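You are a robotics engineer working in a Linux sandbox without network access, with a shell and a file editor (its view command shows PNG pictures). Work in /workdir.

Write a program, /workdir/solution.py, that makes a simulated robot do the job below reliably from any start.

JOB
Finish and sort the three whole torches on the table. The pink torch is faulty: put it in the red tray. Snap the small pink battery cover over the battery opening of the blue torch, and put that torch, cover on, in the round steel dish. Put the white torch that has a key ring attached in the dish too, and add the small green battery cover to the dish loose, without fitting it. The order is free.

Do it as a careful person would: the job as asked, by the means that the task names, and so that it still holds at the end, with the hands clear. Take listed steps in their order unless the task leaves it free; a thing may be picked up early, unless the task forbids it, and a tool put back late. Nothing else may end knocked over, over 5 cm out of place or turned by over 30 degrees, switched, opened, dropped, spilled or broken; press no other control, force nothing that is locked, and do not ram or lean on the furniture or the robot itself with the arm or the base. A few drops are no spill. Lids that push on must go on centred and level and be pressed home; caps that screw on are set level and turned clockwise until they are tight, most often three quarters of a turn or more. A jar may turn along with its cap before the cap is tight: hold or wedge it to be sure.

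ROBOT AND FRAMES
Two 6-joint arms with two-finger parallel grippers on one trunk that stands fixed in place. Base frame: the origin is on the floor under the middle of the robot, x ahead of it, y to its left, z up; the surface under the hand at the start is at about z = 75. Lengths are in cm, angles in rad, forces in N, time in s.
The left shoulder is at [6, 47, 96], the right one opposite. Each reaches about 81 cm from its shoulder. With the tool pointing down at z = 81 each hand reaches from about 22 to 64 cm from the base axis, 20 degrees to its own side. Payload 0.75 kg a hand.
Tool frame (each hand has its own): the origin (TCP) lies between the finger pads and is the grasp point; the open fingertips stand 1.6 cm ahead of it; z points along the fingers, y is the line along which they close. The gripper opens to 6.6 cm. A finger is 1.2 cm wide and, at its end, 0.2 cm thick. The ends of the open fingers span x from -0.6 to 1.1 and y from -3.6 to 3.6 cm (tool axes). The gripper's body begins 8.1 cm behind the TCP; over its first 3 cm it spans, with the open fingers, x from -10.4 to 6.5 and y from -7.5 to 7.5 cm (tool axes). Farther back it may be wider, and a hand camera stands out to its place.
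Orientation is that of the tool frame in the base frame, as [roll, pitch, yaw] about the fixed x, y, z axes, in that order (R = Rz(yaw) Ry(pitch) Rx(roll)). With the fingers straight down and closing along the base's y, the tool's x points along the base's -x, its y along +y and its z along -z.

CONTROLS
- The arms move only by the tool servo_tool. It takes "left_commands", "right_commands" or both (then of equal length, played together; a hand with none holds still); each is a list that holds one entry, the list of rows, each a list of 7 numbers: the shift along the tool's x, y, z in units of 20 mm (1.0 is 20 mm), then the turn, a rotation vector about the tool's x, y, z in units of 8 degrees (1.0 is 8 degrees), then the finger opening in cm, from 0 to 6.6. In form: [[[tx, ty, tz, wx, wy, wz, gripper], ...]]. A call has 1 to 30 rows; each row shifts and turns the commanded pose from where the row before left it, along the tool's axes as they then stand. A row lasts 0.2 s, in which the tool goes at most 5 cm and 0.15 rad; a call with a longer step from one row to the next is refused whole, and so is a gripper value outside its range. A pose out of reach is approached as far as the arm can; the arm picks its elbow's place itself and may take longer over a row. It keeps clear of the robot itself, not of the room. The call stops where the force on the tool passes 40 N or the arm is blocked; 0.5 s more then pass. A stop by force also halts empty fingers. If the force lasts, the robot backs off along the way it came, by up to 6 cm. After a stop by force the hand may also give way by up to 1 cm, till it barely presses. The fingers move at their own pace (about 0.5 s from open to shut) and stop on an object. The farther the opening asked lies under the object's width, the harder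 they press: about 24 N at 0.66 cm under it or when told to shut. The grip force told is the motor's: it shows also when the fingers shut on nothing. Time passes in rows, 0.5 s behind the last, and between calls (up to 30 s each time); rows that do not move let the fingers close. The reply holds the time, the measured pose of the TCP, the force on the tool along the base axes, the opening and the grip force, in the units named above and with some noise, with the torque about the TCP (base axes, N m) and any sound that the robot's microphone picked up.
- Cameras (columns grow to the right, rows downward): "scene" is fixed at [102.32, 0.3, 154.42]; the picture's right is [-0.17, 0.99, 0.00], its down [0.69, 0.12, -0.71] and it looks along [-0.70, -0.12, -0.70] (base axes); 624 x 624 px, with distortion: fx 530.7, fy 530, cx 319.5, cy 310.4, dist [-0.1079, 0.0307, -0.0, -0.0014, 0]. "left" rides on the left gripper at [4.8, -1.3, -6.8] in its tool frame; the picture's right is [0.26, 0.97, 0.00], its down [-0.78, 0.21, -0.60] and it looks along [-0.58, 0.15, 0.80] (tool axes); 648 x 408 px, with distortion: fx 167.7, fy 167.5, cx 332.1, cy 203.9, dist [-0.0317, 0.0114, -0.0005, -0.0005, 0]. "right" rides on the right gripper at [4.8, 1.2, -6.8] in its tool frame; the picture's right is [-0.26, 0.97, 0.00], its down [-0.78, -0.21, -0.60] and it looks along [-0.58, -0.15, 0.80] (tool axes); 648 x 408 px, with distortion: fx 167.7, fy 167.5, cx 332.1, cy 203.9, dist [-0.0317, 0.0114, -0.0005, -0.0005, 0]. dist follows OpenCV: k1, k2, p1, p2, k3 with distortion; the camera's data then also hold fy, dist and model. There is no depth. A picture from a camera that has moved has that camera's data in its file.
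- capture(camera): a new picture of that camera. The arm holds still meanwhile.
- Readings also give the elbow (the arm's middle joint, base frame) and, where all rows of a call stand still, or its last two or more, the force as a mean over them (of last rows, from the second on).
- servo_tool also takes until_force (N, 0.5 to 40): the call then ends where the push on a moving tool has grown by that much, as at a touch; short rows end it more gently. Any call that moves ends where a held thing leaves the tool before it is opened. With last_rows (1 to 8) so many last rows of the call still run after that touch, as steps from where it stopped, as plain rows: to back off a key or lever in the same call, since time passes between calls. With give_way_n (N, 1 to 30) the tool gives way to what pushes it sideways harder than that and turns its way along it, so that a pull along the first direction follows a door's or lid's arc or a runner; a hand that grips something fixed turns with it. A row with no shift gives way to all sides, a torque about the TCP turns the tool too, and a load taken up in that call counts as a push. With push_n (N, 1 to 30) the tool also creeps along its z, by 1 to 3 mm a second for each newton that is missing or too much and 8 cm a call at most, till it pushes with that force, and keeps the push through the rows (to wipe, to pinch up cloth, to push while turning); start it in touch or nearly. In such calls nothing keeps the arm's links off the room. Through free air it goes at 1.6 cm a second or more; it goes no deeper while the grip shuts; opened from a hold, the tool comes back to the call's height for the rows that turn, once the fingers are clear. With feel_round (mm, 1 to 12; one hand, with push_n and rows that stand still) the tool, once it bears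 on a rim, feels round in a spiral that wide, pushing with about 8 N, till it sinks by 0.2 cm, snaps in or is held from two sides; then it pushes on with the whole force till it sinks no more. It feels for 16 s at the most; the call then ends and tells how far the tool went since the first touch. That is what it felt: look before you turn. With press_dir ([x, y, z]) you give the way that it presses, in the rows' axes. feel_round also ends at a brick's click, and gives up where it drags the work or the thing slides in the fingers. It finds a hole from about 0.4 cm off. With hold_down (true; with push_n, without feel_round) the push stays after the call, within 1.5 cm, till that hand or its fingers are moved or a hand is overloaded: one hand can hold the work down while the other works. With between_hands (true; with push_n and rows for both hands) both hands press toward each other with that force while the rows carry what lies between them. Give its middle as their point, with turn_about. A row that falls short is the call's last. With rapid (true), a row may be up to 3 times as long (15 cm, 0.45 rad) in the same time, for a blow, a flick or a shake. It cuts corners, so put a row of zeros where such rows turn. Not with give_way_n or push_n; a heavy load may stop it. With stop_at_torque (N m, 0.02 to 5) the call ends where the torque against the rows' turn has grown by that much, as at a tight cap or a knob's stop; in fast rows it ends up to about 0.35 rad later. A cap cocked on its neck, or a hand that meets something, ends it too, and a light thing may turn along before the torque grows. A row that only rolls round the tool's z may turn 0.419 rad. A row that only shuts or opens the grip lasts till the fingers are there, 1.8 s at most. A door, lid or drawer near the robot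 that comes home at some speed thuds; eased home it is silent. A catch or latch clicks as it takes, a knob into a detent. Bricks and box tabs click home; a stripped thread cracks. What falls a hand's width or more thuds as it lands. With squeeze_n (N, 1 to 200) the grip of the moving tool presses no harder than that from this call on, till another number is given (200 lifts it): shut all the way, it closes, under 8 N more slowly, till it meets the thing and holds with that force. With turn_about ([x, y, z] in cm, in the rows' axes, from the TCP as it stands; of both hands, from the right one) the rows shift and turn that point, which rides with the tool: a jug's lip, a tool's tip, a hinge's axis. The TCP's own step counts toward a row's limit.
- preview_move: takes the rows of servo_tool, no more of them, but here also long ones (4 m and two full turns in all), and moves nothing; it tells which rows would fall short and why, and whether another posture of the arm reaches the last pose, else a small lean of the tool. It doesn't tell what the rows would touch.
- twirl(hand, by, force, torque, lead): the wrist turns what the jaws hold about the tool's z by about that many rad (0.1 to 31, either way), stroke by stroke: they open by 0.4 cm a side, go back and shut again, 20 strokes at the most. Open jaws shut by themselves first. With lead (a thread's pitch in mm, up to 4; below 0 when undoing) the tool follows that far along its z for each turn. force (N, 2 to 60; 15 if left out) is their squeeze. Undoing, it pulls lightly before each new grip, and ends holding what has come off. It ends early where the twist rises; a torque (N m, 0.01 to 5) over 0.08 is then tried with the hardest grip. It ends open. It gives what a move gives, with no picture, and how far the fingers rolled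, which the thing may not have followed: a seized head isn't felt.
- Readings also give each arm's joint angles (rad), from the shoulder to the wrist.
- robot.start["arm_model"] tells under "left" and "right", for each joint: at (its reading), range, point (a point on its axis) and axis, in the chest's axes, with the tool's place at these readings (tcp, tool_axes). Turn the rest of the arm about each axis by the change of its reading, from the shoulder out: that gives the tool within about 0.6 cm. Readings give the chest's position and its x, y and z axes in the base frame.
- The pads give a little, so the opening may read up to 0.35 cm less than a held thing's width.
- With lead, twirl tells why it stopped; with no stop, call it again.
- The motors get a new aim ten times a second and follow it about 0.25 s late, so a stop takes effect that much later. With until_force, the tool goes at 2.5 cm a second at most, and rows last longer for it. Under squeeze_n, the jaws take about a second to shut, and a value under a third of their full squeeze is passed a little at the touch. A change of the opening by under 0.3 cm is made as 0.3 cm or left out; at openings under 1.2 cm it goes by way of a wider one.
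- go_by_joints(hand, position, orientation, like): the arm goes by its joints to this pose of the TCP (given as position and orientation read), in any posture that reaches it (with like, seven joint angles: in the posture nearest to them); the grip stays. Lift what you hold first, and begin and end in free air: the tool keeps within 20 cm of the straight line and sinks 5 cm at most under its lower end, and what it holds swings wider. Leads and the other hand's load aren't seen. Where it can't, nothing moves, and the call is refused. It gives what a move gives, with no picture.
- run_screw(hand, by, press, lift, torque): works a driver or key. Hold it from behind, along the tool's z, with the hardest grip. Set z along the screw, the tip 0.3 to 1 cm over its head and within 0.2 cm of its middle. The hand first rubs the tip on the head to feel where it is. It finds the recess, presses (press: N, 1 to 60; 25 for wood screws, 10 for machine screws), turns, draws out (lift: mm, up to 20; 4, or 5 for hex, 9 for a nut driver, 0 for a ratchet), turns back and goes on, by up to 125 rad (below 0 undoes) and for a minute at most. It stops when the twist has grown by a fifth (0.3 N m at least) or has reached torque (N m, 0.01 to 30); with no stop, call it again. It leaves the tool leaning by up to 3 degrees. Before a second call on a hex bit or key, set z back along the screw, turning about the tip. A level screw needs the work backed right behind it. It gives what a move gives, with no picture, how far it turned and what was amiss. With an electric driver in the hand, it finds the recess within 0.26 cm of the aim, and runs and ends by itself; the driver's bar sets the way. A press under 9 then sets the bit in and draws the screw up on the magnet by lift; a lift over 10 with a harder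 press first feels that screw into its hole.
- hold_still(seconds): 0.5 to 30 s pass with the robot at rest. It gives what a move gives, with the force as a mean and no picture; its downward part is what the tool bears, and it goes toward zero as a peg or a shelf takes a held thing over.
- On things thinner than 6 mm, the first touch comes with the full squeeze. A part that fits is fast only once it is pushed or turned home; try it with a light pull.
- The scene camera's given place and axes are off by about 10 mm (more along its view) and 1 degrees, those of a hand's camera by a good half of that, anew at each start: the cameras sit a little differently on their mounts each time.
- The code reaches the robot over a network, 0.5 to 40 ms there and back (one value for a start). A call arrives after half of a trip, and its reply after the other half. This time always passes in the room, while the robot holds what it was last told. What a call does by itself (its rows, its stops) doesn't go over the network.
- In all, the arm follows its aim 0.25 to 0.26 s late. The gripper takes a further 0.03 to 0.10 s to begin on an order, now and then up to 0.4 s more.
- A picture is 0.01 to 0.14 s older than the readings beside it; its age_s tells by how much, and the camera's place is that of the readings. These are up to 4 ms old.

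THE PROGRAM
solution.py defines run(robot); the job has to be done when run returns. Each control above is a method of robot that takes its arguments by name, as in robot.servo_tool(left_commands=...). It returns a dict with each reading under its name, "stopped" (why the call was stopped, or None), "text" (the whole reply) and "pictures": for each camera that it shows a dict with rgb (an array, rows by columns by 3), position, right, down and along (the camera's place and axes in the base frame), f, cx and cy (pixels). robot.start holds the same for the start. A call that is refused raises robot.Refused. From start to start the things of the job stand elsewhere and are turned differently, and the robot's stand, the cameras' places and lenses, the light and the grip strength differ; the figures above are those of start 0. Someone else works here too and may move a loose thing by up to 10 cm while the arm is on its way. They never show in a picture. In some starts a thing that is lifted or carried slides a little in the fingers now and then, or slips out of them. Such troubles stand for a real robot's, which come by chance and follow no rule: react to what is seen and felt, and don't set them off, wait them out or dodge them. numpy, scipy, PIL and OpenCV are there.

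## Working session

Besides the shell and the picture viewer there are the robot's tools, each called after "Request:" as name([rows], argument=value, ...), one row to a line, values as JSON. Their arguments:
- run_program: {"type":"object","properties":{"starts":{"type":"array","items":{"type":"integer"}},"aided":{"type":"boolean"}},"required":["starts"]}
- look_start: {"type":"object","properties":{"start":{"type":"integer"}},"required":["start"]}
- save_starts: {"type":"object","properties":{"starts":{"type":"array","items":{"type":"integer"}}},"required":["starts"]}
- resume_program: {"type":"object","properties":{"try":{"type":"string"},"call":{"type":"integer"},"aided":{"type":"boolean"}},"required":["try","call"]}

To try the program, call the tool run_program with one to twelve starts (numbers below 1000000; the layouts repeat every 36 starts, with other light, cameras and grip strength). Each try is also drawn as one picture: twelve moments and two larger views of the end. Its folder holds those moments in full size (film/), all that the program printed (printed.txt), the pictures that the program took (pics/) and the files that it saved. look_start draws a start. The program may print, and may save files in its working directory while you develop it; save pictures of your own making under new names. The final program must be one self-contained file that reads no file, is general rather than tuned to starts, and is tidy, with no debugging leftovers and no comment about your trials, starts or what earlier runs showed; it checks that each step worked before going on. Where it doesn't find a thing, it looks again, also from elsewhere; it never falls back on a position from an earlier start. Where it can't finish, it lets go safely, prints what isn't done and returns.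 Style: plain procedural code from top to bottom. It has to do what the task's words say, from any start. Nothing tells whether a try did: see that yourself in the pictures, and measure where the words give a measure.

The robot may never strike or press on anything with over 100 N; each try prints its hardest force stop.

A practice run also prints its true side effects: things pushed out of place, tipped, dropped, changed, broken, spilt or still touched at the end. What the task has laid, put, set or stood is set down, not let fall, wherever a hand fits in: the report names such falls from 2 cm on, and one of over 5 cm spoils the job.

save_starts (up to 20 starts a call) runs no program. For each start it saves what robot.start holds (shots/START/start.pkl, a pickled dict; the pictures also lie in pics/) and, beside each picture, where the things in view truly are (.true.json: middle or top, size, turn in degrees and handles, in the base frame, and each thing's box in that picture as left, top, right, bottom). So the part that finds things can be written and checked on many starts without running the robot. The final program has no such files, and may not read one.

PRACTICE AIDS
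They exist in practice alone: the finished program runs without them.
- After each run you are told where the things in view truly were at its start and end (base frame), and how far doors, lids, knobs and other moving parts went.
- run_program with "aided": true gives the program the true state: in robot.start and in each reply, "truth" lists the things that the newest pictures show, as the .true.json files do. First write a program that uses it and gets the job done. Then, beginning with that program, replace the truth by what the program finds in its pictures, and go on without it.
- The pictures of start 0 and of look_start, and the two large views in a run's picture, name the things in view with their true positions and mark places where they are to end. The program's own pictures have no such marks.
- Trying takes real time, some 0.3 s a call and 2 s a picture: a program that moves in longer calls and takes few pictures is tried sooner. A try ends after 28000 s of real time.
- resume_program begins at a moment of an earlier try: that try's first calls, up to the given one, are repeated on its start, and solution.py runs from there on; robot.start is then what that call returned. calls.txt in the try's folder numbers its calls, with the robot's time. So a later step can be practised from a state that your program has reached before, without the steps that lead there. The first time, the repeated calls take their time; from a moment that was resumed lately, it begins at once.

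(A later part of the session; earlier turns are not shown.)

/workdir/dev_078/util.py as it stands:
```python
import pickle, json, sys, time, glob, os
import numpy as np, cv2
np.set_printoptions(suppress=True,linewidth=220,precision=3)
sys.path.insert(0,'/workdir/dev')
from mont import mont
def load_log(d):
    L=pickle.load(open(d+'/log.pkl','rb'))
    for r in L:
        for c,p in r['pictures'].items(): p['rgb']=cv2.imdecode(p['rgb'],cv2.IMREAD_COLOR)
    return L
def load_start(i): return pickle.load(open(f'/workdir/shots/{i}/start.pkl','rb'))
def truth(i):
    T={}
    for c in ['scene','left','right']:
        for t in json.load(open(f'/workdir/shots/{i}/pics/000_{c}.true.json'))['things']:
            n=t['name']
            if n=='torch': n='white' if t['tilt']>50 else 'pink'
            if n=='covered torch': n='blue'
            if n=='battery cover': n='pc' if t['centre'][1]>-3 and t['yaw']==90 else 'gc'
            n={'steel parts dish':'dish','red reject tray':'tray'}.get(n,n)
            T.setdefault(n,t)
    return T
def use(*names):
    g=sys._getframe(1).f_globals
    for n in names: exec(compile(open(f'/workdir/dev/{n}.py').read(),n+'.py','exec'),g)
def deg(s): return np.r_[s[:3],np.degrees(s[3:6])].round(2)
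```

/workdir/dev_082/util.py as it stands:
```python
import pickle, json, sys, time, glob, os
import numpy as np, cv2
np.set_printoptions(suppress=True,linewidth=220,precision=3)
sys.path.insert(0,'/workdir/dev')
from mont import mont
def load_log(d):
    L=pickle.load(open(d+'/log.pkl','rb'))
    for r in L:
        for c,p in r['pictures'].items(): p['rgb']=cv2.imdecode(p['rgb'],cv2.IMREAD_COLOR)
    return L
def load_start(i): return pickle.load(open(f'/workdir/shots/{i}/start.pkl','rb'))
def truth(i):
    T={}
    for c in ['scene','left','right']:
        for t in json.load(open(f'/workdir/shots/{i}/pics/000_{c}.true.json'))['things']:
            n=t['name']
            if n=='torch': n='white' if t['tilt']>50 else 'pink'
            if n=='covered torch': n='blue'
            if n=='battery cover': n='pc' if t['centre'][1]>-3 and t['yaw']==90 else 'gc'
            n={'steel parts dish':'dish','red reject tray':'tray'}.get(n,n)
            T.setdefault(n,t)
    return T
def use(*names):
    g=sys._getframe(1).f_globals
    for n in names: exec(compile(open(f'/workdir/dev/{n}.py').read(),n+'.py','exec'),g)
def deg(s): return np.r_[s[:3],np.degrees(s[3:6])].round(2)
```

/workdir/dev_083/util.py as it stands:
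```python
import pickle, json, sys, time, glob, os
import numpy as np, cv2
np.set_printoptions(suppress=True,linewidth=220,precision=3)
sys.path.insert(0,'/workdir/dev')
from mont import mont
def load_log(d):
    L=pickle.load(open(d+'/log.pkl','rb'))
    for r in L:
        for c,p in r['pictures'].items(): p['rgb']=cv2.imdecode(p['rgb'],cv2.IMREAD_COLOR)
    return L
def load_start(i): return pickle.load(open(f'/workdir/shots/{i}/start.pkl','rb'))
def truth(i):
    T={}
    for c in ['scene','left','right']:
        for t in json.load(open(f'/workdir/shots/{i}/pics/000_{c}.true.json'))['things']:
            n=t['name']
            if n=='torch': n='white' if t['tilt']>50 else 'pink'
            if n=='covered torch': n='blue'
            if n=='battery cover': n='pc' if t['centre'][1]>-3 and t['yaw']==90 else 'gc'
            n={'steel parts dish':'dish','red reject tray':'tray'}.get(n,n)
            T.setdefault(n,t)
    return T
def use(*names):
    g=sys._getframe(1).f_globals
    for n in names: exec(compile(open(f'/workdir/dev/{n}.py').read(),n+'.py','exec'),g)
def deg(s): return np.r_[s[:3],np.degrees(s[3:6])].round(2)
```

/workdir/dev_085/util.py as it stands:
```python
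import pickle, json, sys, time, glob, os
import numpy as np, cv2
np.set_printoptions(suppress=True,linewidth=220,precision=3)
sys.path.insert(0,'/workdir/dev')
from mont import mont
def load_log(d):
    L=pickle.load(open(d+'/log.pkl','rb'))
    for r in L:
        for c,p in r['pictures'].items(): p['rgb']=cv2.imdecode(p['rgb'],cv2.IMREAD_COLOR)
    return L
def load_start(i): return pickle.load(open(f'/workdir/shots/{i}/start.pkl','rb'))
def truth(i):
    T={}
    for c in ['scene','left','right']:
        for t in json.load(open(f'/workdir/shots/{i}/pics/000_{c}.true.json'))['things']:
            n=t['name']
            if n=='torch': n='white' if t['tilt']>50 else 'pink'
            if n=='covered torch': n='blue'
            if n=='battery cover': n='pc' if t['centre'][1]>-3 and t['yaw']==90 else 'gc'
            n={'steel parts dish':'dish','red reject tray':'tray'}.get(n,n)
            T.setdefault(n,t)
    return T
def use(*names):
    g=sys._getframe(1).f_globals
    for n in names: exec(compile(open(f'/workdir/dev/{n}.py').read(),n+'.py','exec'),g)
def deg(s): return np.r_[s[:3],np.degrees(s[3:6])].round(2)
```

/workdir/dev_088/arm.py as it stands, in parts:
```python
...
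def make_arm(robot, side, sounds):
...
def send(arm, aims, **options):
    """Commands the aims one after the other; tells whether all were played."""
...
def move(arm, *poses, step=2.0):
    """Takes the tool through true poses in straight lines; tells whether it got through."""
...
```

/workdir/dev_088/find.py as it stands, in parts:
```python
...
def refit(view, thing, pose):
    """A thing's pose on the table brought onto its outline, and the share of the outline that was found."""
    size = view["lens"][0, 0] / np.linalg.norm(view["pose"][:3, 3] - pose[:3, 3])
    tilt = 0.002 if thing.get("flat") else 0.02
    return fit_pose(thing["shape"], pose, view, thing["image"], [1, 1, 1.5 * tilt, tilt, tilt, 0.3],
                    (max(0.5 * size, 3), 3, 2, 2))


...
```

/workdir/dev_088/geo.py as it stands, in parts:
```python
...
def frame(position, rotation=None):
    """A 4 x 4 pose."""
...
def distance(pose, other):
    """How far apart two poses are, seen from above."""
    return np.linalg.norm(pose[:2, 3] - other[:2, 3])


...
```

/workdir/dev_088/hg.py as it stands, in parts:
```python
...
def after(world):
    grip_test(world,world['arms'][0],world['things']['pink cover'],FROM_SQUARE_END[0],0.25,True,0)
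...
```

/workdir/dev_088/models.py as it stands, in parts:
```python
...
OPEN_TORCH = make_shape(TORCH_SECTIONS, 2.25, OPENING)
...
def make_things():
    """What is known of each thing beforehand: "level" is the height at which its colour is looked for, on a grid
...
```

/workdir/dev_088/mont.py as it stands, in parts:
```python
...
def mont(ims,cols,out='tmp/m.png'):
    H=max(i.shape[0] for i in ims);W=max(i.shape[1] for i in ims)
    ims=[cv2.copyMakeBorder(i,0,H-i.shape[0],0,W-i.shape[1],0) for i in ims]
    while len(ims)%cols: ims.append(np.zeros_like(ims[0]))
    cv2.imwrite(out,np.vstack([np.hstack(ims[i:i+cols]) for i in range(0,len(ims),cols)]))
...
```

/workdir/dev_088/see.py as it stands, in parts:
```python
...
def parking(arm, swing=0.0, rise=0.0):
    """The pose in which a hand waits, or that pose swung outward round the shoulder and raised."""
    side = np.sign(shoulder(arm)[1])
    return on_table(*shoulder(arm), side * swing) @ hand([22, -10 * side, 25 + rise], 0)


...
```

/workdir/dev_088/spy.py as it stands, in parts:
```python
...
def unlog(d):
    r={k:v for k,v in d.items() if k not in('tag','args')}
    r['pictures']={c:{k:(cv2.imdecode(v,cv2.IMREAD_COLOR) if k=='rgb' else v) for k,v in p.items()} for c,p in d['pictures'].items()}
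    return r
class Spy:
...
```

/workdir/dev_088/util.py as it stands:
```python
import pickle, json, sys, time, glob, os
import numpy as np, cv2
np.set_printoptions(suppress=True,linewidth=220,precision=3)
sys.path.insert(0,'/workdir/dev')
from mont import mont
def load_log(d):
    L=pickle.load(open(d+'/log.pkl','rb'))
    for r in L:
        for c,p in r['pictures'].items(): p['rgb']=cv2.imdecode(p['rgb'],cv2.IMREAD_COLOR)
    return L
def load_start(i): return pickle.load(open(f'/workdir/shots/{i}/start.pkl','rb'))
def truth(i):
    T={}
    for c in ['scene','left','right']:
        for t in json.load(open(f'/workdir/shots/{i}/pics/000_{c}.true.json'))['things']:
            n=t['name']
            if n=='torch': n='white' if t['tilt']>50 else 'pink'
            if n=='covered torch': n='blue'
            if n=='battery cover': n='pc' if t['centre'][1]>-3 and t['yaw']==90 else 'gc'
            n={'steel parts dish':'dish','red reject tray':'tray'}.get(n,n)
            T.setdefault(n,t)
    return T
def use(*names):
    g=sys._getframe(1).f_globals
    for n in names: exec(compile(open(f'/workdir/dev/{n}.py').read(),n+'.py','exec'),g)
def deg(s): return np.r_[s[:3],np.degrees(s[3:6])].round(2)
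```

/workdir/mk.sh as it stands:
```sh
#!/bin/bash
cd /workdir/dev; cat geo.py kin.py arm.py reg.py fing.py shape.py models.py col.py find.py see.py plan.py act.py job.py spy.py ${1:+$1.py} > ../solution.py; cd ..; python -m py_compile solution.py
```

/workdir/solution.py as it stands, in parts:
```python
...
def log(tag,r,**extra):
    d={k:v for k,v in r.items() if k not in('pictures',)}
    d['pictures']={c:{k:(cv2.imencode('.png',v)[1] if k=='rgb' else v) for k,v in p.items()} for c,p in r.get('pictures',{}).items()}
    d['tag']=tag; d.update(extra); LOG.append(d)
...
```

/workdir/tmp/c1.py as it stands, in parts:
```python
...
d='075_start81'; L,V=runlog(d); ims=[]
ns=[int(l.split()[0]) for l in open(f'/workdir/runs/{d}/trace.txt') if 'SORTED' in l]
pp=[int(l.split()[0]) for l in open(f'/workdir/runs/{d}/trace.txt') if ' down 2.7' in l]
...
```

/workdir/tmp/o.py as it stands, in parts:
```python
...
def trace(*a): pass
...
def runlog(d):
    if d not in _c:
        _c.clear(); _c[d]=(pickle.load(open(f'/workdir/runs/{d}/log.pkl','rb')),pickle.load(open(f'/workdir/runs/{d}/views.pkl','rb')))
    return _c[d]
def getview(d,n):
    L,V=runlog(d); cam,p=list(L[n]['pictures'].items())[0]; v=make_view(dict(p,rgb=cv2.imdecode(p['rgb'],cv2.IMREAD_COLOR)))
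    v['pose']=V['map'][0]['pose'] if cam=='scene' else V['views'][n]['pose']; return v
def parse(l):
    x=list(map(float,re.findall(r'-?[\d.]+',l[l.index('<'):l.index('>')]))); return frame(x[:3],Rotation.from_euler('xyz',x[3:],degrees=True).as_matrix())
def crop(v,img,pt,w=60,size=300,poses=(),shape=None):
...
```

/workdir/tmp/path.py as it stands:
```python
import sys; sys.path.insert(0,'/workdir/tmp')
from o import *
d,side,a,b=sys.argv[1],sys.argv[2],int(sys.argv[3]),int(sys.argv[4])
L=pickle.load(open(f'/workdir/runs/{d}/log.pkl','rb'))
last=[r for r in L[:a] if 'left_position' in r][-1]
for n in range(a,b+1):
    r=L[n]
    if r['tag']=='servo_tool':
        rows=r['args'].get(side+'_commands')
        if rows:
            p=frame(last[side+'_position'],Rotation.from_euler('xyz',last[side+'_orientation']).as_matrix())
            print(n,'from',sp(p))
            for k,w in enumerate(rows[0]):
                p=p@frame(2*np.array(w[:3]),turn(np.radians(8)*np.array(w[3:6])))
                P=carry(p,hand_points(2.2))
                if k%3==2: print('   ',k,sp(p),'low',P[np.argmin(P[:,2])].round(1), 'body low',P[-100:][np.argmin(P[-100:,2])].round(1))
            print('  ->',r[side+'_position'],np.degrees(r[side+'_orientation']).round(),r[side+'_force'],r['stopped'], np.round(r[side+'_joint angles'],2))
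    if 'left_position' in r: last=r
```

View /workdir/tmp/m.png

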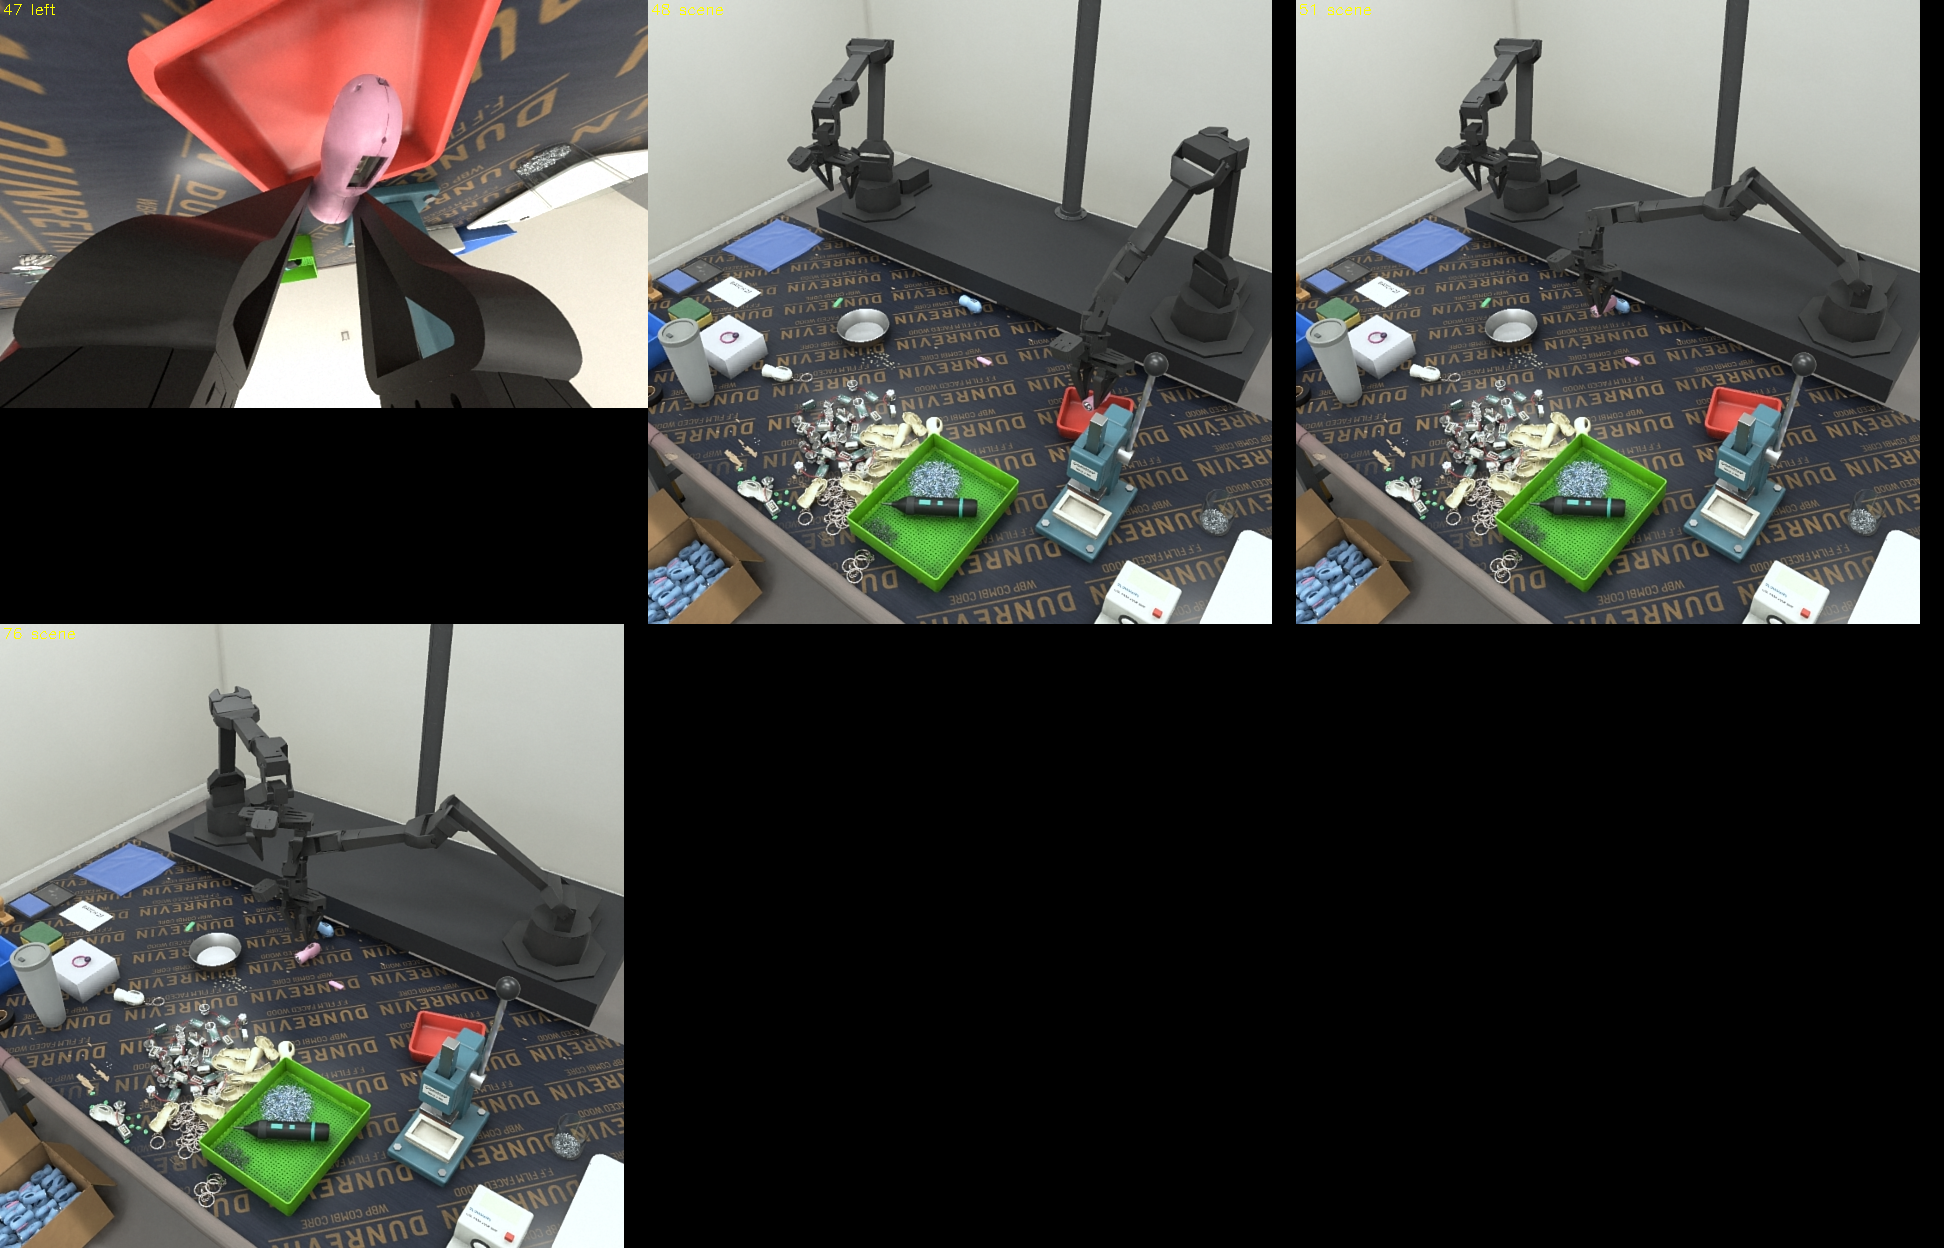

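```bash
cd /workdir && awk '$1>=328 && $1<=590' runs/088_start2046/trace.txt | grep -vE "changed|sight tray$|  down|hollow|sight (pink|white|green|dish)" | cut -c1-150 | head -75
```

```text
328 reach pink cover 0.8 0.1
328 reach blue torch 100.0 7.8
333 confirm blue torch 0.86 [47, 48] <[21.78 -3.02 76.47] [  -1.    7. -102.]>
335 confirm blue torch 0.76 [61, 64] <[21.8  -3.01 76.46] [  -1.    6. -103.]>
335 pick right blue torch (180, 15, -42, 2.2750000000000004) 2.81
338  near True [33, 32] 0.76 <[21.72 -3.03 76.4 ] [   0.    6. -102.]>
341  near True [8, 6] 0.61 <[21.69 -3.05 76.37] [   1.    6. -102.]>
344  at [-0.06  0.05 -0.08  0.2  -0.4   0.  ] [-3.6 -8.2  4.5]
345  shut 2.36 2.81 [ 0.07 -0.    0.09 -0.    0.2  -0.  ]
345 set down blue torch <[ 28.  -20.   76.5] [   0.    7. -120.]>
347  load [17, 12] 0.73 [ 0.2  -0.06 -0.07  4.1  -0.8   0.5 ]
350  load [0, 0] 0.57 [ 0.2   0.04 -0.03  8.2   0.8  -1.4 ]
360   sight blue torch 0.88 <[ 31.24 -19.47  76.2 ] [ -98.    0. -119.]>
360 reach blue torch 0.5 0.2
363 confirm blue torch 0.8 [344] <[ 31.31 -19.39  76.18] [ -98.    0. -117.]>
365 confirm blue torch 0.82 [279] <[ 31.31 -19.39  76.19] [ -98.    0. -118.]>
365 pick right blue torch (0, 24, 0, -1.1) 3.27
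368  near True [257] 0.77 <[ 31.3  -19.41  76.17] [ -98.    0. -118.]>
371  near True [179] 0.69 <[ 31.29 -19.42  76.14] [ -98.   -0. -118.]>
374  at [-0.26 -0.3  -0.23 -0.7   0.4  -0.3 ] [-7.1 -9.   1.2]
375  shut 3.06 3.27 [ 0.28  0.    0.35 -0.    0.8   0.  ]
375 set down blue torch <[40.    0.   78.15] [90. 90.  0.]>
377  load [40, 41] 0.38 [ 0.54  0.47  0.04 -0.    0.    0.4 ]
381  load [0, 0] 0.41 [ 0.63  0.49  0.06 -0.    0.1   0.3 ]
389 confirm blue torch 0.99 [23, 174] <[40.02 -0.48 78.15] [175.  90.  92.]>
389 pick right blue torch (0, 40, 0, -1.1) 2.36
392  near True [112] 0.98 <[40.01 -0.41 78.1 ] [  9.  90. -74.]>
395  near True [48, 49] 0.24 <[39.86 -0.54 78.03] [ -47.   90. -121.]>
398  at [-0.13 -0.39 -0.37 -0.8   0.5   0.1 ] [ 5.1  5.3 -1.7]
399  shut 0.0 2.36 [ 0.55  0.    0.   -0.    0.7   0.  ]
404   sight blue torch 0.81 <[44.24 -0.86 76.5 ] [  -2.    7. -132.]>
405 reach blue torch 100.0 0.5
408 confirm blue torch 0.66 [225] <[44.06 -0.95 76.48] [  -1.    6. -131.]>
410 confirm blue torch 0.66 [210] <[43.98 -1.11 76.48] [  -0.    6. -132.]>
410 pick right blue torch (0, -15, 0, 2.475) 2.6
413  near True [135] 0.47 <[44.15 -0.87 76.44] [   0.    5. -130.]>
416  near True [29, 29] 0.37 <[44.18 -0.82 76.43] [   0.    5. -130.]>
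419  at [ 0.47  0.05  0.49  0.3  -0.4  -0.6 ] [-4.4 -4.5 -0.8]
420  shut 2.41 2.6 [-0.45 -0.   -0.42  0.   -0.5   0.  ]
420 set down blue torch <[ 32.  -12.   76.5] [  0.   7. 120.]>
423  load [146] 0.36 [-0.58  0.06  0.53 -9.1   8.    0.1 ]
427  load [76, 75] 0.41 [ -0.69   0.05   0.24 -22.4    1.5    0.1 ]
437   sight blue torch 0.74 <[ 31.75 -11.88  76.2 ] [-97.   0. 104.]>
437 reach blue torch 0.8 0.2
439 confirm blue torch 0.54 [178] <[ 32.03 -11.45  76.49] [  1.   7. 112.]>
441   sight blue torch 0.74 <[ 31.75 -11.89  76.2 ] [-97.   0. 104.]>
441 reach blue torch 0.8 0.2
443 confirm blue torch 0.59 [181] <[ 32.03 -11.46  76.48] [  0.   7. 111.]>
445   sight blue torch 0.73 <[ 31.75 -11.88  76.2 ] [-97.   0. 104.]>
447   sight blue torch
449   sight blue torch 0.65 <[65.34 19.63 76.2 ] [-97.  -0.  -2.]>
451   sight blue torch
453   sight blue torch
454   sight blue torch
456   sight blue torch 0.71 <[ 31.97 -11.34  76.5 ] [  0.   6. 111.]>
460   sight blue torch 0.65 <[ 31.98 -11.49  76.49] [ -1.   8. 109.]>
462   sight blue torch
464   sight blue torch
466   sight blue torch
467   sight blue torch
469   sight blue torch 0.74 <[ 31.98 -11.43  76.49] [ -0.   7. 111.]>
472   sight blue torch 0.73 <[ 31.75 -11.88  76.2 ] [-97.   0. 104.]>
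472 SORTED blue torch False False
472 reach pink cover 0.1 0.1
475 confirm pink cover 0.94 [191] <[35.02  9.9  75.  ] [ 0. -0. 90.]>
475 pick left pink cover (0, 0, 0, -0.2) 1.27
478  near True [202] 0.9 <[35.01  9.91 75.  ] [ 0. -0. 90.]>
481  near True [147] 0.97 <[34.99  9.89 75.  ] [ 0. -0. 90.]>
482 reach pink cover 0.8 0.1
482 reach blue torch 0.8 0.2
486 confirm blue torch 0.72 [177] <[ 32.02 -11.46  76.49] [  1.   7. 111.]>
488 confirm blue torch 0.74 [165] <[ 32.04 -11.48  76.49] [  1.   7. 112.]>
488 pick right blue torch (0, 24, 0, -1.1) 2.36
491  near True [175] 0.09 <[ 32.05 -11.68  76.49] [  1.   8. 111.]>
496   sight blue torch 0.81 <[ 29.36 -12.58  76.2 ] [ 98.   0. 147.]>
```

```bash
cd /workdir && cat > tmp/g.py <<'EOF'
import sys; sys.path.insert(0,'tmp')
from o import *
d='088_start2046'; L,V=runlog(d)
tr=open(f'runs/{d}/trace.txt').read().splitlines()
ims=[]
for n in (341,368,371,377,392,395,413,416,423,439,488,491):
    v=getview(d,n); ls=[l for l in tr if l.startswith(f'{n} ') and '<' in l]
    if ls: p=parse(ls[0])
    else:
        w=V['views'][n]; v['pose']=w['mount']; p=w['load']
    im=crop(v,v['rgb'],p[:3,3],w=230,size=320,poses=[p],shape=OPEN_TORCH); cv2.putText(im,str(n),(2,14),0,0.5,(0,255,255),1); ims.append(im)
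mont(ims,4)
EOF
python tmp/g.py
```

```text
(no output)
```

View /workdir/tmp/m.png

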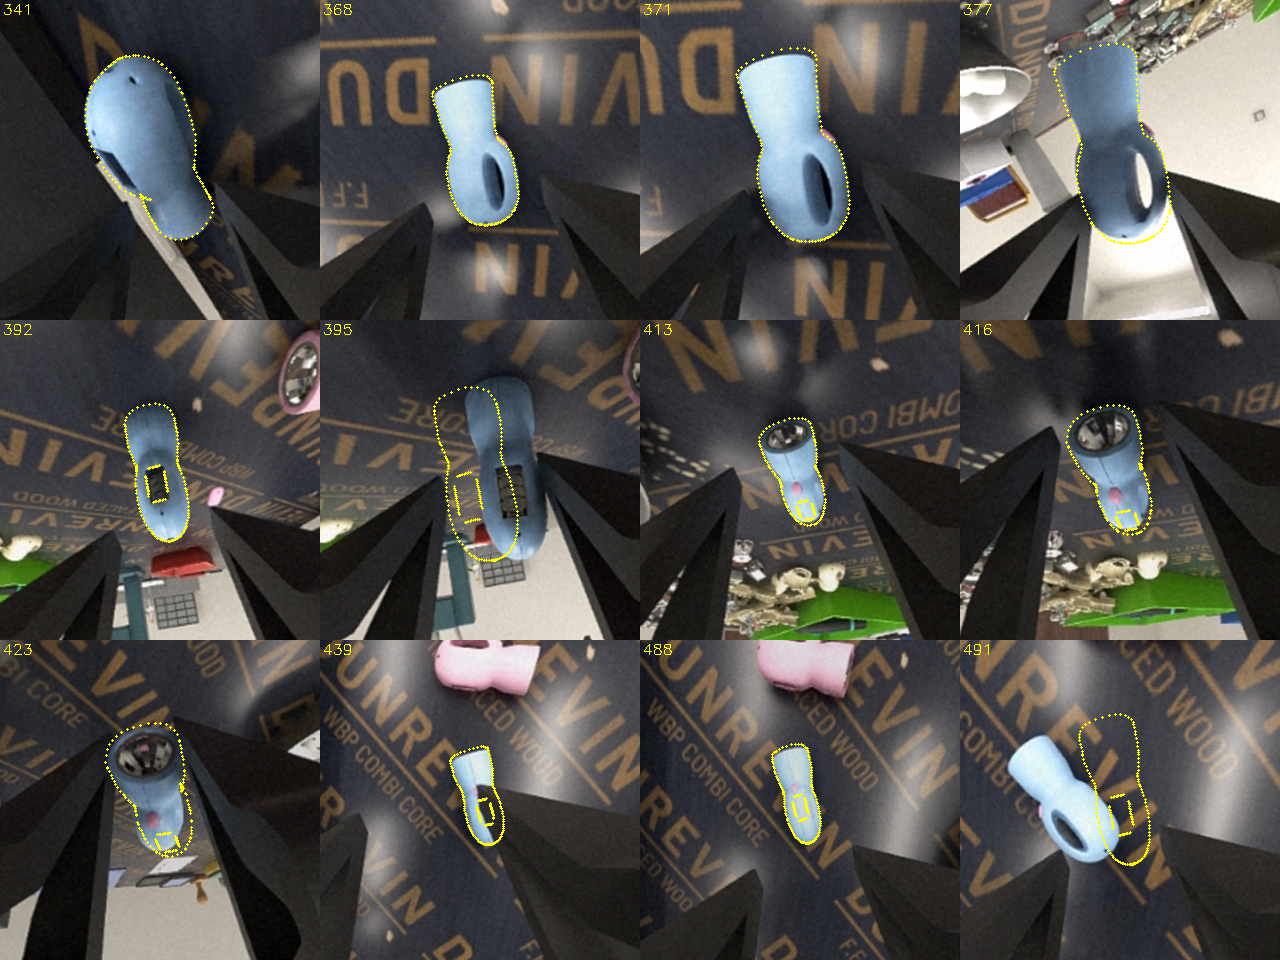

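```bash
cd /workdir && python - <<'EOF'
import pickle,glob,numpy as np,re
np.set_printoptions(suppress=True,linewidth=200,precision=1)
for f in sorted(glob.glob('runs/088_start2046/after*.pkl'),key=lambda s:int(re.findall(r'after(\d+)',s)[0])):
    w=pickle.load(open(f,'rb')); print(f[-12:],*[x for a in w['arms'] for x in (a['band']*1000,a['sag']*1000)])
B=[];S=[]
for f in glob.glob('runs/08[4-8]_*/after*.pkl'):
    if '2046' in f: continue
    w=pickle.load(open(f,'rb'))
    for a in w['arms']: B.append(a['band']*1000); S.append(a['sag']*1000)
print(np.quantile(B,[0,.01,.5,.99,1],axis=0)); print(np.quantile(S,[0,.01,.5,.99,1],axis=0))
EOF
python tmp/path.py 088_start2046 right 389 398 | grep -E "^[0-9]|->" | cut -c1-150;  python tmp/path.py 088_start2046 right 488 491 | cut -c1-150
```

```text
after108.pkl [ 3.3 13.2  3.7 12.   2.3  3.6] [-0.4  3.1 -5.2 -4.9  5.7 -1.3] [ 1.  18.3  7.4  5.7  1.   5.9] [ -4.9 -13.   20.3   6.1  -3.8  -9.6]
after175.pkl [ 3.3 13.2  3.7 12.   2.3  3.6] [-0.4  3.1 -5.2 -4.9  5.7 -1.3] [ 1.1 26.3 22.8  8.8  8.6 17.6] [-12.7 -74.4  91.8  25.5 -46.4 -23.9]
after242.pkl [ 3.3 13.2  3.7 12.   2.3  3.6] [-0.4  3.1 -5.2 -4.9  5.7 -1.3] [ 1.  37.5 54.   9.9 14.9 34.8] [  -7.3 -135.6  202.4   51.4 -110.5    0.2]
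after253.pkl [ 3.3 13.2  3.7 12.   2.3  3.6] [-0.4  3.1 -5.2 -4.9  5.7 -1.3] [ 1.  48.9 76.2  4.4 28.1 32. ] [ -98.8 -122.3  146.7   85.   -50.7 -123.6]
after289.pkl [ 3.1 13.1  3.7 11.9  2.4  3.4] [-46.1 -31.6   9.   45.5 -12.9 -55.8] [ 1.  16.7 31.7  5.4  3.   9.1] [-114.8  -97.8  113.6   96.5  -44.2 -131.8]
after319.pkl [ 3.1 13.1  3.7 11.9  2.4  3.4] [-46.1 -31.6   9.   45.5 -12.9 -55.8] [ 1.  12.  34.   1.   1.  16.7] [-113.   -96.2  117.7   92.8  -47.5 -125.2]
after473.pkl [ 1.  17.8  9.4  2.4  4.4  1. ] [-33.4 -32.2   8.1  37.8  -6.2 -43.6] [  1.   51.7 124.3   3.7  12.7   5.6] [ -89.1 -113.   140.4   85.8  -37.8 -107.7]
after591.pkl [ 2.1 16.8  7.5  2.3  3.8  8.2] [-40.3 -35.1  11.6  36.5  -9.  -45.6] [ 1.  21.3 87.2  1.   6.   1. ] [-105.3 -108.4  111.1   83.8  -31.5 -123. ]
after850.pkl [ 1.  18.8  6.2  2.3  4.9  2.7] [-37.6 -39.2  11.3  40.8  -7.9 -47.8] [ 1.  17.3 21.6 10.2  1.  16.7] [-124.   -95.8  114.9   96.5  -57.5 -145.8]
after883.pkl [ 7.4 13.1  8.7  1.   6.7  1.4] [-39.9 -31.5   9.6  43.1 -11.1 -54.2] [ 1.  19.6 21.7 11.1  6.8 12.2] [-117.   -99.9  112.7   94.8  -48.4 -137.7]
[[ 1.   9.8  1.   1.   1.   1. ]
 [ 1.  11.3  1.   1.   1.1  1. ]
 [ 1.9 16.5  5.5  4.7  3.5  2.8]
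 [ 4.1 22.5 10.3 29.1  7.4 15.9]
 [ 5.2 23.4 15.2 30.   8.1 25. ]]
[[-20.4 -25.5 -14.7 -14.1 -27.2 -44.7]
 [-18.1 -22.1  -6.1 -11.8 -15.8 -21. ]
 [ -5.6  -8.7   4.6   9.   -3.7  -6.2]
 [  8.5   2.7  17.6  18.9   8.2  12.7]
 [ 14.9   6.1  23.7  43.4  11.3  14.9]]
390 from [40.82 -5.46 87.41] [-175.   47.  -80.]
  -> [40.13, -3.01, 82.45] [-174.   43.  -78.] [7.3, 5.8, -3.3] None [ 0.72  0.65  0.    1.61  1.07  0.65 -1.83]
391 from [40.13 -3.01 82.45] [-174.   43.  -78.]
  -> [40.25, -3.27, 82.67] [-174.   42.  -78.] [8.0, 7.1, -1.0] None [ 0.72  0.65  0.    1.6   1.03  0.66 -1.79]
393 from [40.25 -3.27 82.67] [-174.   42.  -78.]
  -> [40.03, -0.63, 80.78] [-174.   42.  -78.] [7.5, 4.9, -1.6] None [ 0.76  0.73  0.    1.52  1.04  0.63 -1.77]
394 from [40.03 -0.63 80.78] [-174.   42.  -78.]
  -> [39.51, -1.53, 79.37] [-176.   41.  -79.] [-4.9, -3.1, -2.6] None [ 0.75  0.74  0.    1.54  1.02  0.64 -1.76]
396 from [39.51 -1.53 79.37] [-176.   41.  -79.]
  -> [40.24, -0.37, 80.59] [-174.   42.  -78.] [6.0, 4.9, -2.0] None [ 0.76  0.74  0.    1.5   1.05  0.64 -1.78]
397 from [40.24 -0.37 80.59] [-174.   42.  -78.]
  -> [39.79, -0.74, 79.74] [-175.   41.  -79.] [-8.3, -6.8, 0.3] None [ 0.76  0.75  0.    1.51  1.04  0.64 -1.77]
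398 from [39.79 -0.74 79.74] [-175.   41.  -79.]
  -> [40.12, -0.33, 80.36] [-174.   42.  -78.] [5.1, 5.3, -1.7] None [ 0.76  0.75  0.    1.5   1.06  0.63 -1.78]
489 from [ 33.95 -16.06  86.79] [175. -23. 116.]
    2 [ 29.49 -17.58  80.  ] [-177.  -21.  114.] low [ 30.5 -17.   78.3] body low [ 37.8 -27.6  83.7]
    5 [ 33.5  -12.75  81.51] [174. -24. 117.] low [ 32.4 -13.1  79.7] body low [ 35.9 -25.7  84.5]
    8 [ 35.7  -10.58  82.98] [170. -25. 119.] low [ 34.7 -10.8  81.1] body low [ 37.8 -23.7  85.4]
  -> [32.33, -13.2, 80.07] [177. -23. 116.] [5.5, 5.5, -4.6] None [0.74 0.45 0.   1.94 0.62 0.66 1.4 ]
490 from [ 32.33 -13.2   80.07] [177. -23. 116.]
    2 [ 29.48 -16.81  78.74] [-178.  -21.  113.] low [ 30.6 -16.2  77. ] body low [ 37.5 -27.1  82.4]
  -> [32.46, -14.46, 80.57] [177. -23. 115.] [-8.7, -6.3, 0.3] None [0.72 0.42 0.   1.97 0.6  0.67 1.4 ]
```

```bash
cd /workdir && grep -c "out of reach" runs/0[78]*/trace.txt | grep -v ":0" ; grep -h "out of reach" runs/0[78]*/trace.txt | grep -v "other arm" | cut -c1-220 | head; grep -l go_by_joints runs/*/solution.py | head -3; python - <<'EOF'
import pickle
L=pickle.load(open('/workdir/runs/088_start2046/log.pkl','rb'))
print(L[61]['text'][:900]); print(len(L[61]['args']['right_commands'][0]), L[63]['clock']-L[61]['clock'],len(L[63]['args']['right_commands'][0]))
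EOF
```

```text
runs/070_start20/trace.txt:2
runs/071_start13/trace.txt:8
runs/076_start92/trace.txt:2
runs/088_start2046/trace.txt:99
65 !! right hand out of reach, approached as far as the arm can: row 1 (row 1: the arm would meet the robot's body; short by 0.4 cm and 0.0 rad)
98 !! right hand out of reach, approached as far as the arm can: row 4 (row 4: the arm would meet the robot's body; short by 0.7 cm and 0.017 rad)
68 !! right hand out of reach, approached as far as the arm can: row 6 (row 6: the arm would meet the robot's body; short by 0.9 cm and 0.0 rad)
76 !! right hand out of reach, approached as far as the arm can: row 5 (row 5: the arm would meet the robot's body; short by 0.7 cm and 0.0 rad)
281 !! right hand out of reach, approached as far as the arm can: row 6 (row 6: the arm would meet the robot's body; short by 0.8 cm and 0.0 rad)
289 !! right hand out of reach, approached as far as the arm can: row 5 (row 5: the arm would meet the robot's body; short by 0.4 cm and 0.0 rad)
297 !! right hand out of reach, approached as far as the arm can: row 5 (row 5: the arm would meet the robot's body; short by 0.4 cm and 0.0 rad)
305 !! right hand out of reach, approached as far as the arm can: row 5 (row 5: the arm would meet the robot's body; short by 0.6 cm and 0.0 rad)
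313 !! right hand out of reach, approached as far as the arm can: row 5 (row 5: the arm would meet the robot's body; short by 0.7 cm and 0.0 rad)
321 !! right hand out of reach, approached as far as the arm can: row 5 (row 5: the arm would meet the robot's body; short by 0.4 cm and 0.0 rad)
clock: 156.0
left_position: [32.09, -2.81, 83.43]
left_orientation: [2.806, 0.243, 2.649]
left_force: [-3.5, 2.5, -1.2]
left_wrist_torque: [0.07, -0.33, -0.19]
left_opening: 2.41
left_grasp_force: 29.5
left_joint angles: [1.229, 0.934, 0.0, 0.883, -0.414, 1.4, 0.864]
left_elbow: [15.32, 20.91, 109.11]
right_position: [32.63, -4.88, 98.9]
right_orientation: [-3.101, 0.089, -2.588]
right_force: [14.1, 18.0, 4.7]
right_wrist_torque: [0.17, -0.26, 0.12]
right_opening: 6.6
right_grasp_force: 0.1
right_joint angles: [1.038, 0.461, 0.0, 1.159, -0.077, 1.463, 0.492]
right_elbow: [15.51, -30.91, 120.21]
right hand out of reach, approached as far as the arm can: row 11 (row 11: the arm would meet the other arm; short by 0.4 cm and 0.0 rad)
right joints allow a turn about the tool's z of: [0.524, 0.0]
chest position: [0.02, -0.0, 96.0]
chest axes: [[1.0, 0.0, 0.0], [0.0, 1.0, 0.0], [0.0, 0.0, 1.0]]
16 1.6999999999999886 30
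```

```bash
cd /workdir && cat > dev/esc.py <<'EOF'
FRESH=1
def run(robot):
    rb=Spy(robot); s=[]
    L,R=[make_arm(rb,k,s) for k in('left','right')]
    print(R['read'][:3,3],L['read'][:3,3])
    print('park',move(R,parking(R)),R['read'][:3,3])
    print('step',send(R,[frame([0,-4.7,0.5])@R['aim']]),R['read'][:3,3])
    print('park',move(R,parking(R)),R['read'][:3,3],R['sag'])
    p=parking(R)
    r=robot.go_by_joints(hand='right',position=list(p[:3,3]),orientation=list(Rotation.from_matrix(p[:3,:3]).as_euler('xyz')))
    print(r['text'])
EOF
./mk.sh esc; sed -n 60,66p runs/088_start2046/calls.txt
```

```text
60 152.6 s capture
61 156.0 s servo_tool
62 156.0 s capture
63 157.7 s servo_tool
64 158.4 s servo_tool
65 159.8 s servo_tool
66 161.7 s servo_tool
```

Request:
resume_program(try="088_start2046", call=63)

```text
start 2046: the program crashed; ended at 158 s after 0 calls; force stops 0; side effects: dead torch is still touched; picture: runs/089_start2046/film.png
truly, at the start (base frame, cm): torch middle [48.1, 2.4, 76.5], turned -122.0 degrees; red reject tray middle [37.7, 38.4, 76.7], turned 19.0 degrees; covered torch middle [21.6, -3.0, 76.5], turned -102.0 degrees; steel parts dish middle [43.9, -17.5, 76.7], turned 82.0 degrees; battery cover middle [38.6, -31.6, 75.2], turned -164.0 degrees; torch middle [64.9, -22.9, 76.2], turned -69.0 degrees; battery cover middle [35.0, 10.0, 75.2], turned 90.0 degrees; mating upper half middle [57.0, 13.8, 75.7], turned 41.0 degrees; lower shell middle [58.5, 9.9, 75.7], turned 71.0 degrees; light module middle [58.4, 3.9, 75.7], turned -131.0 degrees; light module middle [58.1, -1.9, 75.5], turned -96.0 degrees; light module middle [62.0, -5.9, 75.5], turned -80.0 degrees; light module middle [61.6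, 2.3, 75.7], turned -106.0 degrees; light module middle [62.3, -0.5, 75.7], turned 59.0 degrees; mating upper half middle [63.0, 9.4, 75.7], turned -166.0 degrees; hair tie middle [66.7, -36.2, 81.1], turned 90.0 degrees
truly, at the end (base frame, cm): torch middle [29.8, -1.1, 82.5], turned -16.0 degrees; red reject tray middle [37.7, 38.4, 76.7], turned 19.0 degrees; covered torch middle [21.6, -3.0, 76.5], turned -102.0 degrees; steel parts dish middle [43.9, -17.5, 76.7], turned 82.0 degrees; battery cover middle [38.6, -31.6, 75.2], turned -164.0 degrees; torch middle [64.9, -22.9, 76.2], turned -69.0 degrees; battery cover middle [35.0, 10.0, 75.2], turned 90.0 degrees; light module middle [58.1, -1.9, 75.5], turned -96.0 degrees; light module middle [58.4, 3.9, 75.7], turned -131.0 degrees; lower shell middle [58.5, 9.9, 75.7], turned 71.0 degrees; mating upper half middle [57.0, 13.8, 75.7], turned 41.0 degrees; light module middle [61.6, 2.3, 75.7], turned -106.0 degrees; light module middle [62.3, -0.5, 75.7], turned 59.0 degrees; light module middle [62.0, -5.9, 75.5], turned -80.0 degrees; mating upper half middle [63.0, 9.4, 75.7], turned -166.0 degrees; mating upper half middle [64.1, 6.4, 75.9], turned 112.0 degrees
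truly, parts that move: press lever turns from 0 (shut) to 100 (open) degrees: -0 at the start, -0 to -0 on the way, -0 at the end; press ram slides from 0 (shut) to 52 (open) mm: -0 at the start, -0 to -0 on the way, -0 at the end; tuck box lid turns from 0 (shut) to 150 (open) degrees: -0 at the start, -0 to -0 on the way, -0 at the end; screwdriver direction slider slides from 0 (shut) to 7 (open) mm: 0 at the start, 0 to 0 on the way, 0 at the end
Traceback (most recent call last):
  File "solution.py", line 1996, in run
    L,R=[make_arm(rb,k,s) for k in('left','right')]
         ~~~~~~~~^^^^^^^^
  File "solution.py", line 182, in make_arm
    arm["mount"] = arm["given mount"] = inv(arm["read"]) @ make_view(robot.start["pictures"][side])["given"]
                                                                     ~~~~~~~~~~~~~~~~~~~~~~~^^^^^^
KeyError: 'left'
```

```bash
cd /workdir && python - <<'EOF'
s=open('dev/esc.py').read()
s=s.replace("    L,R=","    rb.start=dict(robot.start,pictures=unlog(pickle.load(open('/workdir/runs/088_start2046/log.pkl','rb'))[0])['pictures'])\n    rb.start.setdefault('arm_model',None)\n    L,R=")
open('dev/esc.py','w').write(s)
EOF
./mk.sh esc; wc -l dev/{geo,kin,arm,reg,fing,shape,models,col,find,see,plan,act,job}.py
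```

```text
  122 dev/geo.py
   40 dev/kin.py
  230 dev/arm.py
  140 dev/reg.py
   71 dev/fing.py
   86 dev/shape.py
  101 dev/models.py
   44 dev/col.py
  132 dev/find.py
  105 dev/see.py
  194 dev/plan.py
  357 dev/act.py
  292 dev/job.py
 1914 total
```

Request:
resume_program(try="088_start2046", call=63)

```text
start 2046: the program ran to its end; ended at 162 s after 4 calls; force stops 0; side effects: dead torch is still touched; picture: runs/090_start2046/film.png
truly, at the start (base frame, cm): torch middle [48.1, 2.4, 76.5], turned -122.0 degrees; red reject tray middle [37.7, 38.4, 76.7], turned 19.0 degrees; covered torch middle [21.6, -3.0, 76.5], turned -102.0 degrees; steel parts dish middle [43.9, -17.5, 76.7], turned 82.0 degrees; battery cover middle [38.6, -31.6, 75.2], turned -164.0 degrees; torch middle [64.9, -22.9, 76.2], turned -69.0 degrees; battery cover middle [35.0, 10.0, 75.2], turned 90.0 degrees; mating upper half middle [57.0, 13.8, 75.7], turned 41.0 degrees; lower shell middle [58.5, 9.9, 75.7], turned 71.0 degrees; light module middle [58.4, 3.9, 75.7], turned -131.0 degrees; light module middle [58.1, -1.9, 75.5], turned -96.0 degrees; light module middle [62.0, -5.9, 75.5], turned -80.0 degrees; light module middle [61.6, 2.3, 75.7], turned -106.0 degrees; light module middle [62.3, -0.5, 75.7], turned 59.0 degrees; mating upper half middle [63.0, 9.4, 75.7], turned -166.0 degrees; hair tie middle [66.7, -36.2, 81.1], turned 90.0 degrees
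truly, at the end (base frame, cm): torch middle [30.2, -0.9, 82.6], turned -16.0 degrees; red reject tray middle [37.7, 38.4, 76.7], turned 19.0 degrees; covered torch middle [21.6, -3.0, 76.5], turned -102.0 degrees; steel parts dish middle [43.9, -17.5, 76.7], turned 82.0 degrees; battery cover middle [38.6, -31.6, 75.2], turned -164.0 degrees; torch middle [64.9, -22.9, 76.2], turned -69.0 degrees; battery cover middle [35.0, 10.0, 75.2], turned 90.0 degrees; light module middle [58.1, -1.9, 75.5], turned -96.0 degrees; light module middle [58.4, 3.9, 75.7], turned -131.0 degrees; lower shell middle [58.5, 9.9, 75.7], turned 71.0 degrees; mating upper half middle [57.0, 13.8, 75.7], turned 41.0 degrees; light module middle [61.6, 2.3, 75.7], turned -106.0 degrees; light module middle [62.3, -0.5, 75.7], turned 59.0 degrees; light module middle [62.0, -5.9, 75.5], turned -80.0 degrees; mating upper half middle [63.0, 9.4, 75.7], turned -166.0 degrees; mating upper half middle [64.1, 6.4, 75.9], turned 112.0 degrees
[32.06 -5.36 99.15] [31.95 -2.9  83.42]
park False [ 31.49  -6.21 100.04]
step False [ 31.8   -6.63 100.56]
park False [ 31.81  -6.66 100.58] [0.   0.01 0.01 0.   0.   0.  ]
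clock: 162.0
left_position: [32.32, -2.72, 83.48]
left_orientation: [2.805, 0.246, 2.656]
left_force: [-1.2, 1.7, 0.3]
left_wrist_torque: [-0.01, -0.02, -0.02]
left_opening: 2.41
left_grasp_force: 29.8
left_joint angles: [1.225, 0.934, 0.0, 0.883, -0.417, 1.4, 0.869]
left_elbow: [15.39, 20.98, 109.09]
right_position: [28.12, -36.9, 99.52]
right_orientation: [-3.13, -0.024, -3.14]
right_force: [11.5, 5.9, 3.6]
right_wrist_torque: [-0.29, 0.38, -0.01]
right_opening: 6.6
right_grasp_force: 0.0
right_joint angles: [0.428, -0.339, 0.0, 2.138, 0.0, 1.37, 0.426]
right_elbow: [2.01, -48.82, 126.32]
the left wrist leant on something, up to 10 N
chest position: [0.02, -0.0, 96.0]
chest axes: [[1.0, -0.0001, 0.0], [0.0001, 1.0, 0.0], [0.0, 0.0, 1.0]]
```

```bash
cd /workdir && ./mk.sh && cat > tmp/g.py <<'EOF'
import sys; sys.path.insert(0,'tmp')
from o import *
from multiprocessing import Pool
T=make_things()
def meas(v,ves,pose):
    p,s=refit(v,ves,pose); rim=ves['shape']['window']; lw=np.abs(rim[:,3])>0.7
    fits=[refit(v,dict(ves,shape=dict(ves['shape'],window=part)),pose) for part in (rim[lw],rim[~lw])]
    return s*(distance(p,pose)<0.7), min(s*(distance(q,pose)<0.7) for q,s in fits)
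def one(d):
    out=[]; rng=np.random.default_rng(1); last={}
    try: runlog(d)
    except Exception: return out
    ls=open(f'runs/{d}/trace.txt').read().splitlines()
    for i,l in enumerate(ls):
        w=l.split()
        if len(w)>4 and w[1]=='sight' and w[2] in('dish','tray') and float(w[3])>0.66: last[w[2]]=parse(l)
        if len(w)>3 and w[1]=='stands' and w[2] in last and 'put in' in ls[i-1]:
            n=int(w[0]); name=w[2]
            try: v=getview(d,n)
            except Exception: continue
            nxt=[parse(x) for x in ls[i:] if f'sight {name} 0' in x and float(x.split()[3])>0.66][:1]
            moved=bool(nxt) and distance(nxt[0],last[name])>1.5
            if moved and float(w[3])>0.5: continue
            out.append((name,'moved' if moved else 'true',d,n,*meas(v,T[name],last[name])))
            if not moved:
                for k in range(3):
                    a=rng.uniform(0,6.28) if k==0 or name=='dish' else rng.integers(4)*np.pi/2+rng.normal()*0.05; r=rng.uniform(2,9)
                    out.append((name,'shift',d,n,*meas(v,T[name],last[name]@frame([r*np.cos(a),r*np.sin(a),0]))))
    return out
ds=[x.split('/')[-1] for x in sorted(glob.glob('runs/08[0-8]_*'))]
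with Pool(2) as P: R=sum(P.map(one,ds),[])
for name in('tray','dish'):
    for k in('true','moved','shift'):
        A=np.array([r[4:] for r in R if r[:2]==(name,k)])
        if len(A): print(name,k,len(A),np.quantile(A,[0,.05,.2,.5,.95,.99,1],axis=0).round(2).T.tolist())
EOF
python tmp/g.py
```

```text
tray true 68 [[0.0, 0.09, 0.43, 0.54, 0.7, 0.79, 0.79], [0.0, 0.0, 0.17, 0.39, 0.63, 0.78, 0.8]]
tray shift 204 [[0.0, 0.0, 0.01, 0.05, 0.25, 0.3, 0.43], [0.0, 0.0, 0.0, 0.02, 0.11, 0.31, 0.36]]
dish true 200 [[0.26, 0.41, 0.49, 0.56, 0.72, 0.75, 0.79], [0.1, 0.23, 0.33, 0.48, 0.67, 0.73, 0.79]]
dish moved 6 [[0.04, 0.04, 0.05, 0.06, 0.09, 0.09, 0.09], [0.0, 0.0, 0.0, 0.04, 0.08, 0.08, 0.08]]
dish shift 600 [[0.0, 0.0, 0.03, 0.06, 0.13, 0.18, 0.22], [0.0, 0.0, 0.0, 0.04, 0.12, 0.17, 0.23]]
```

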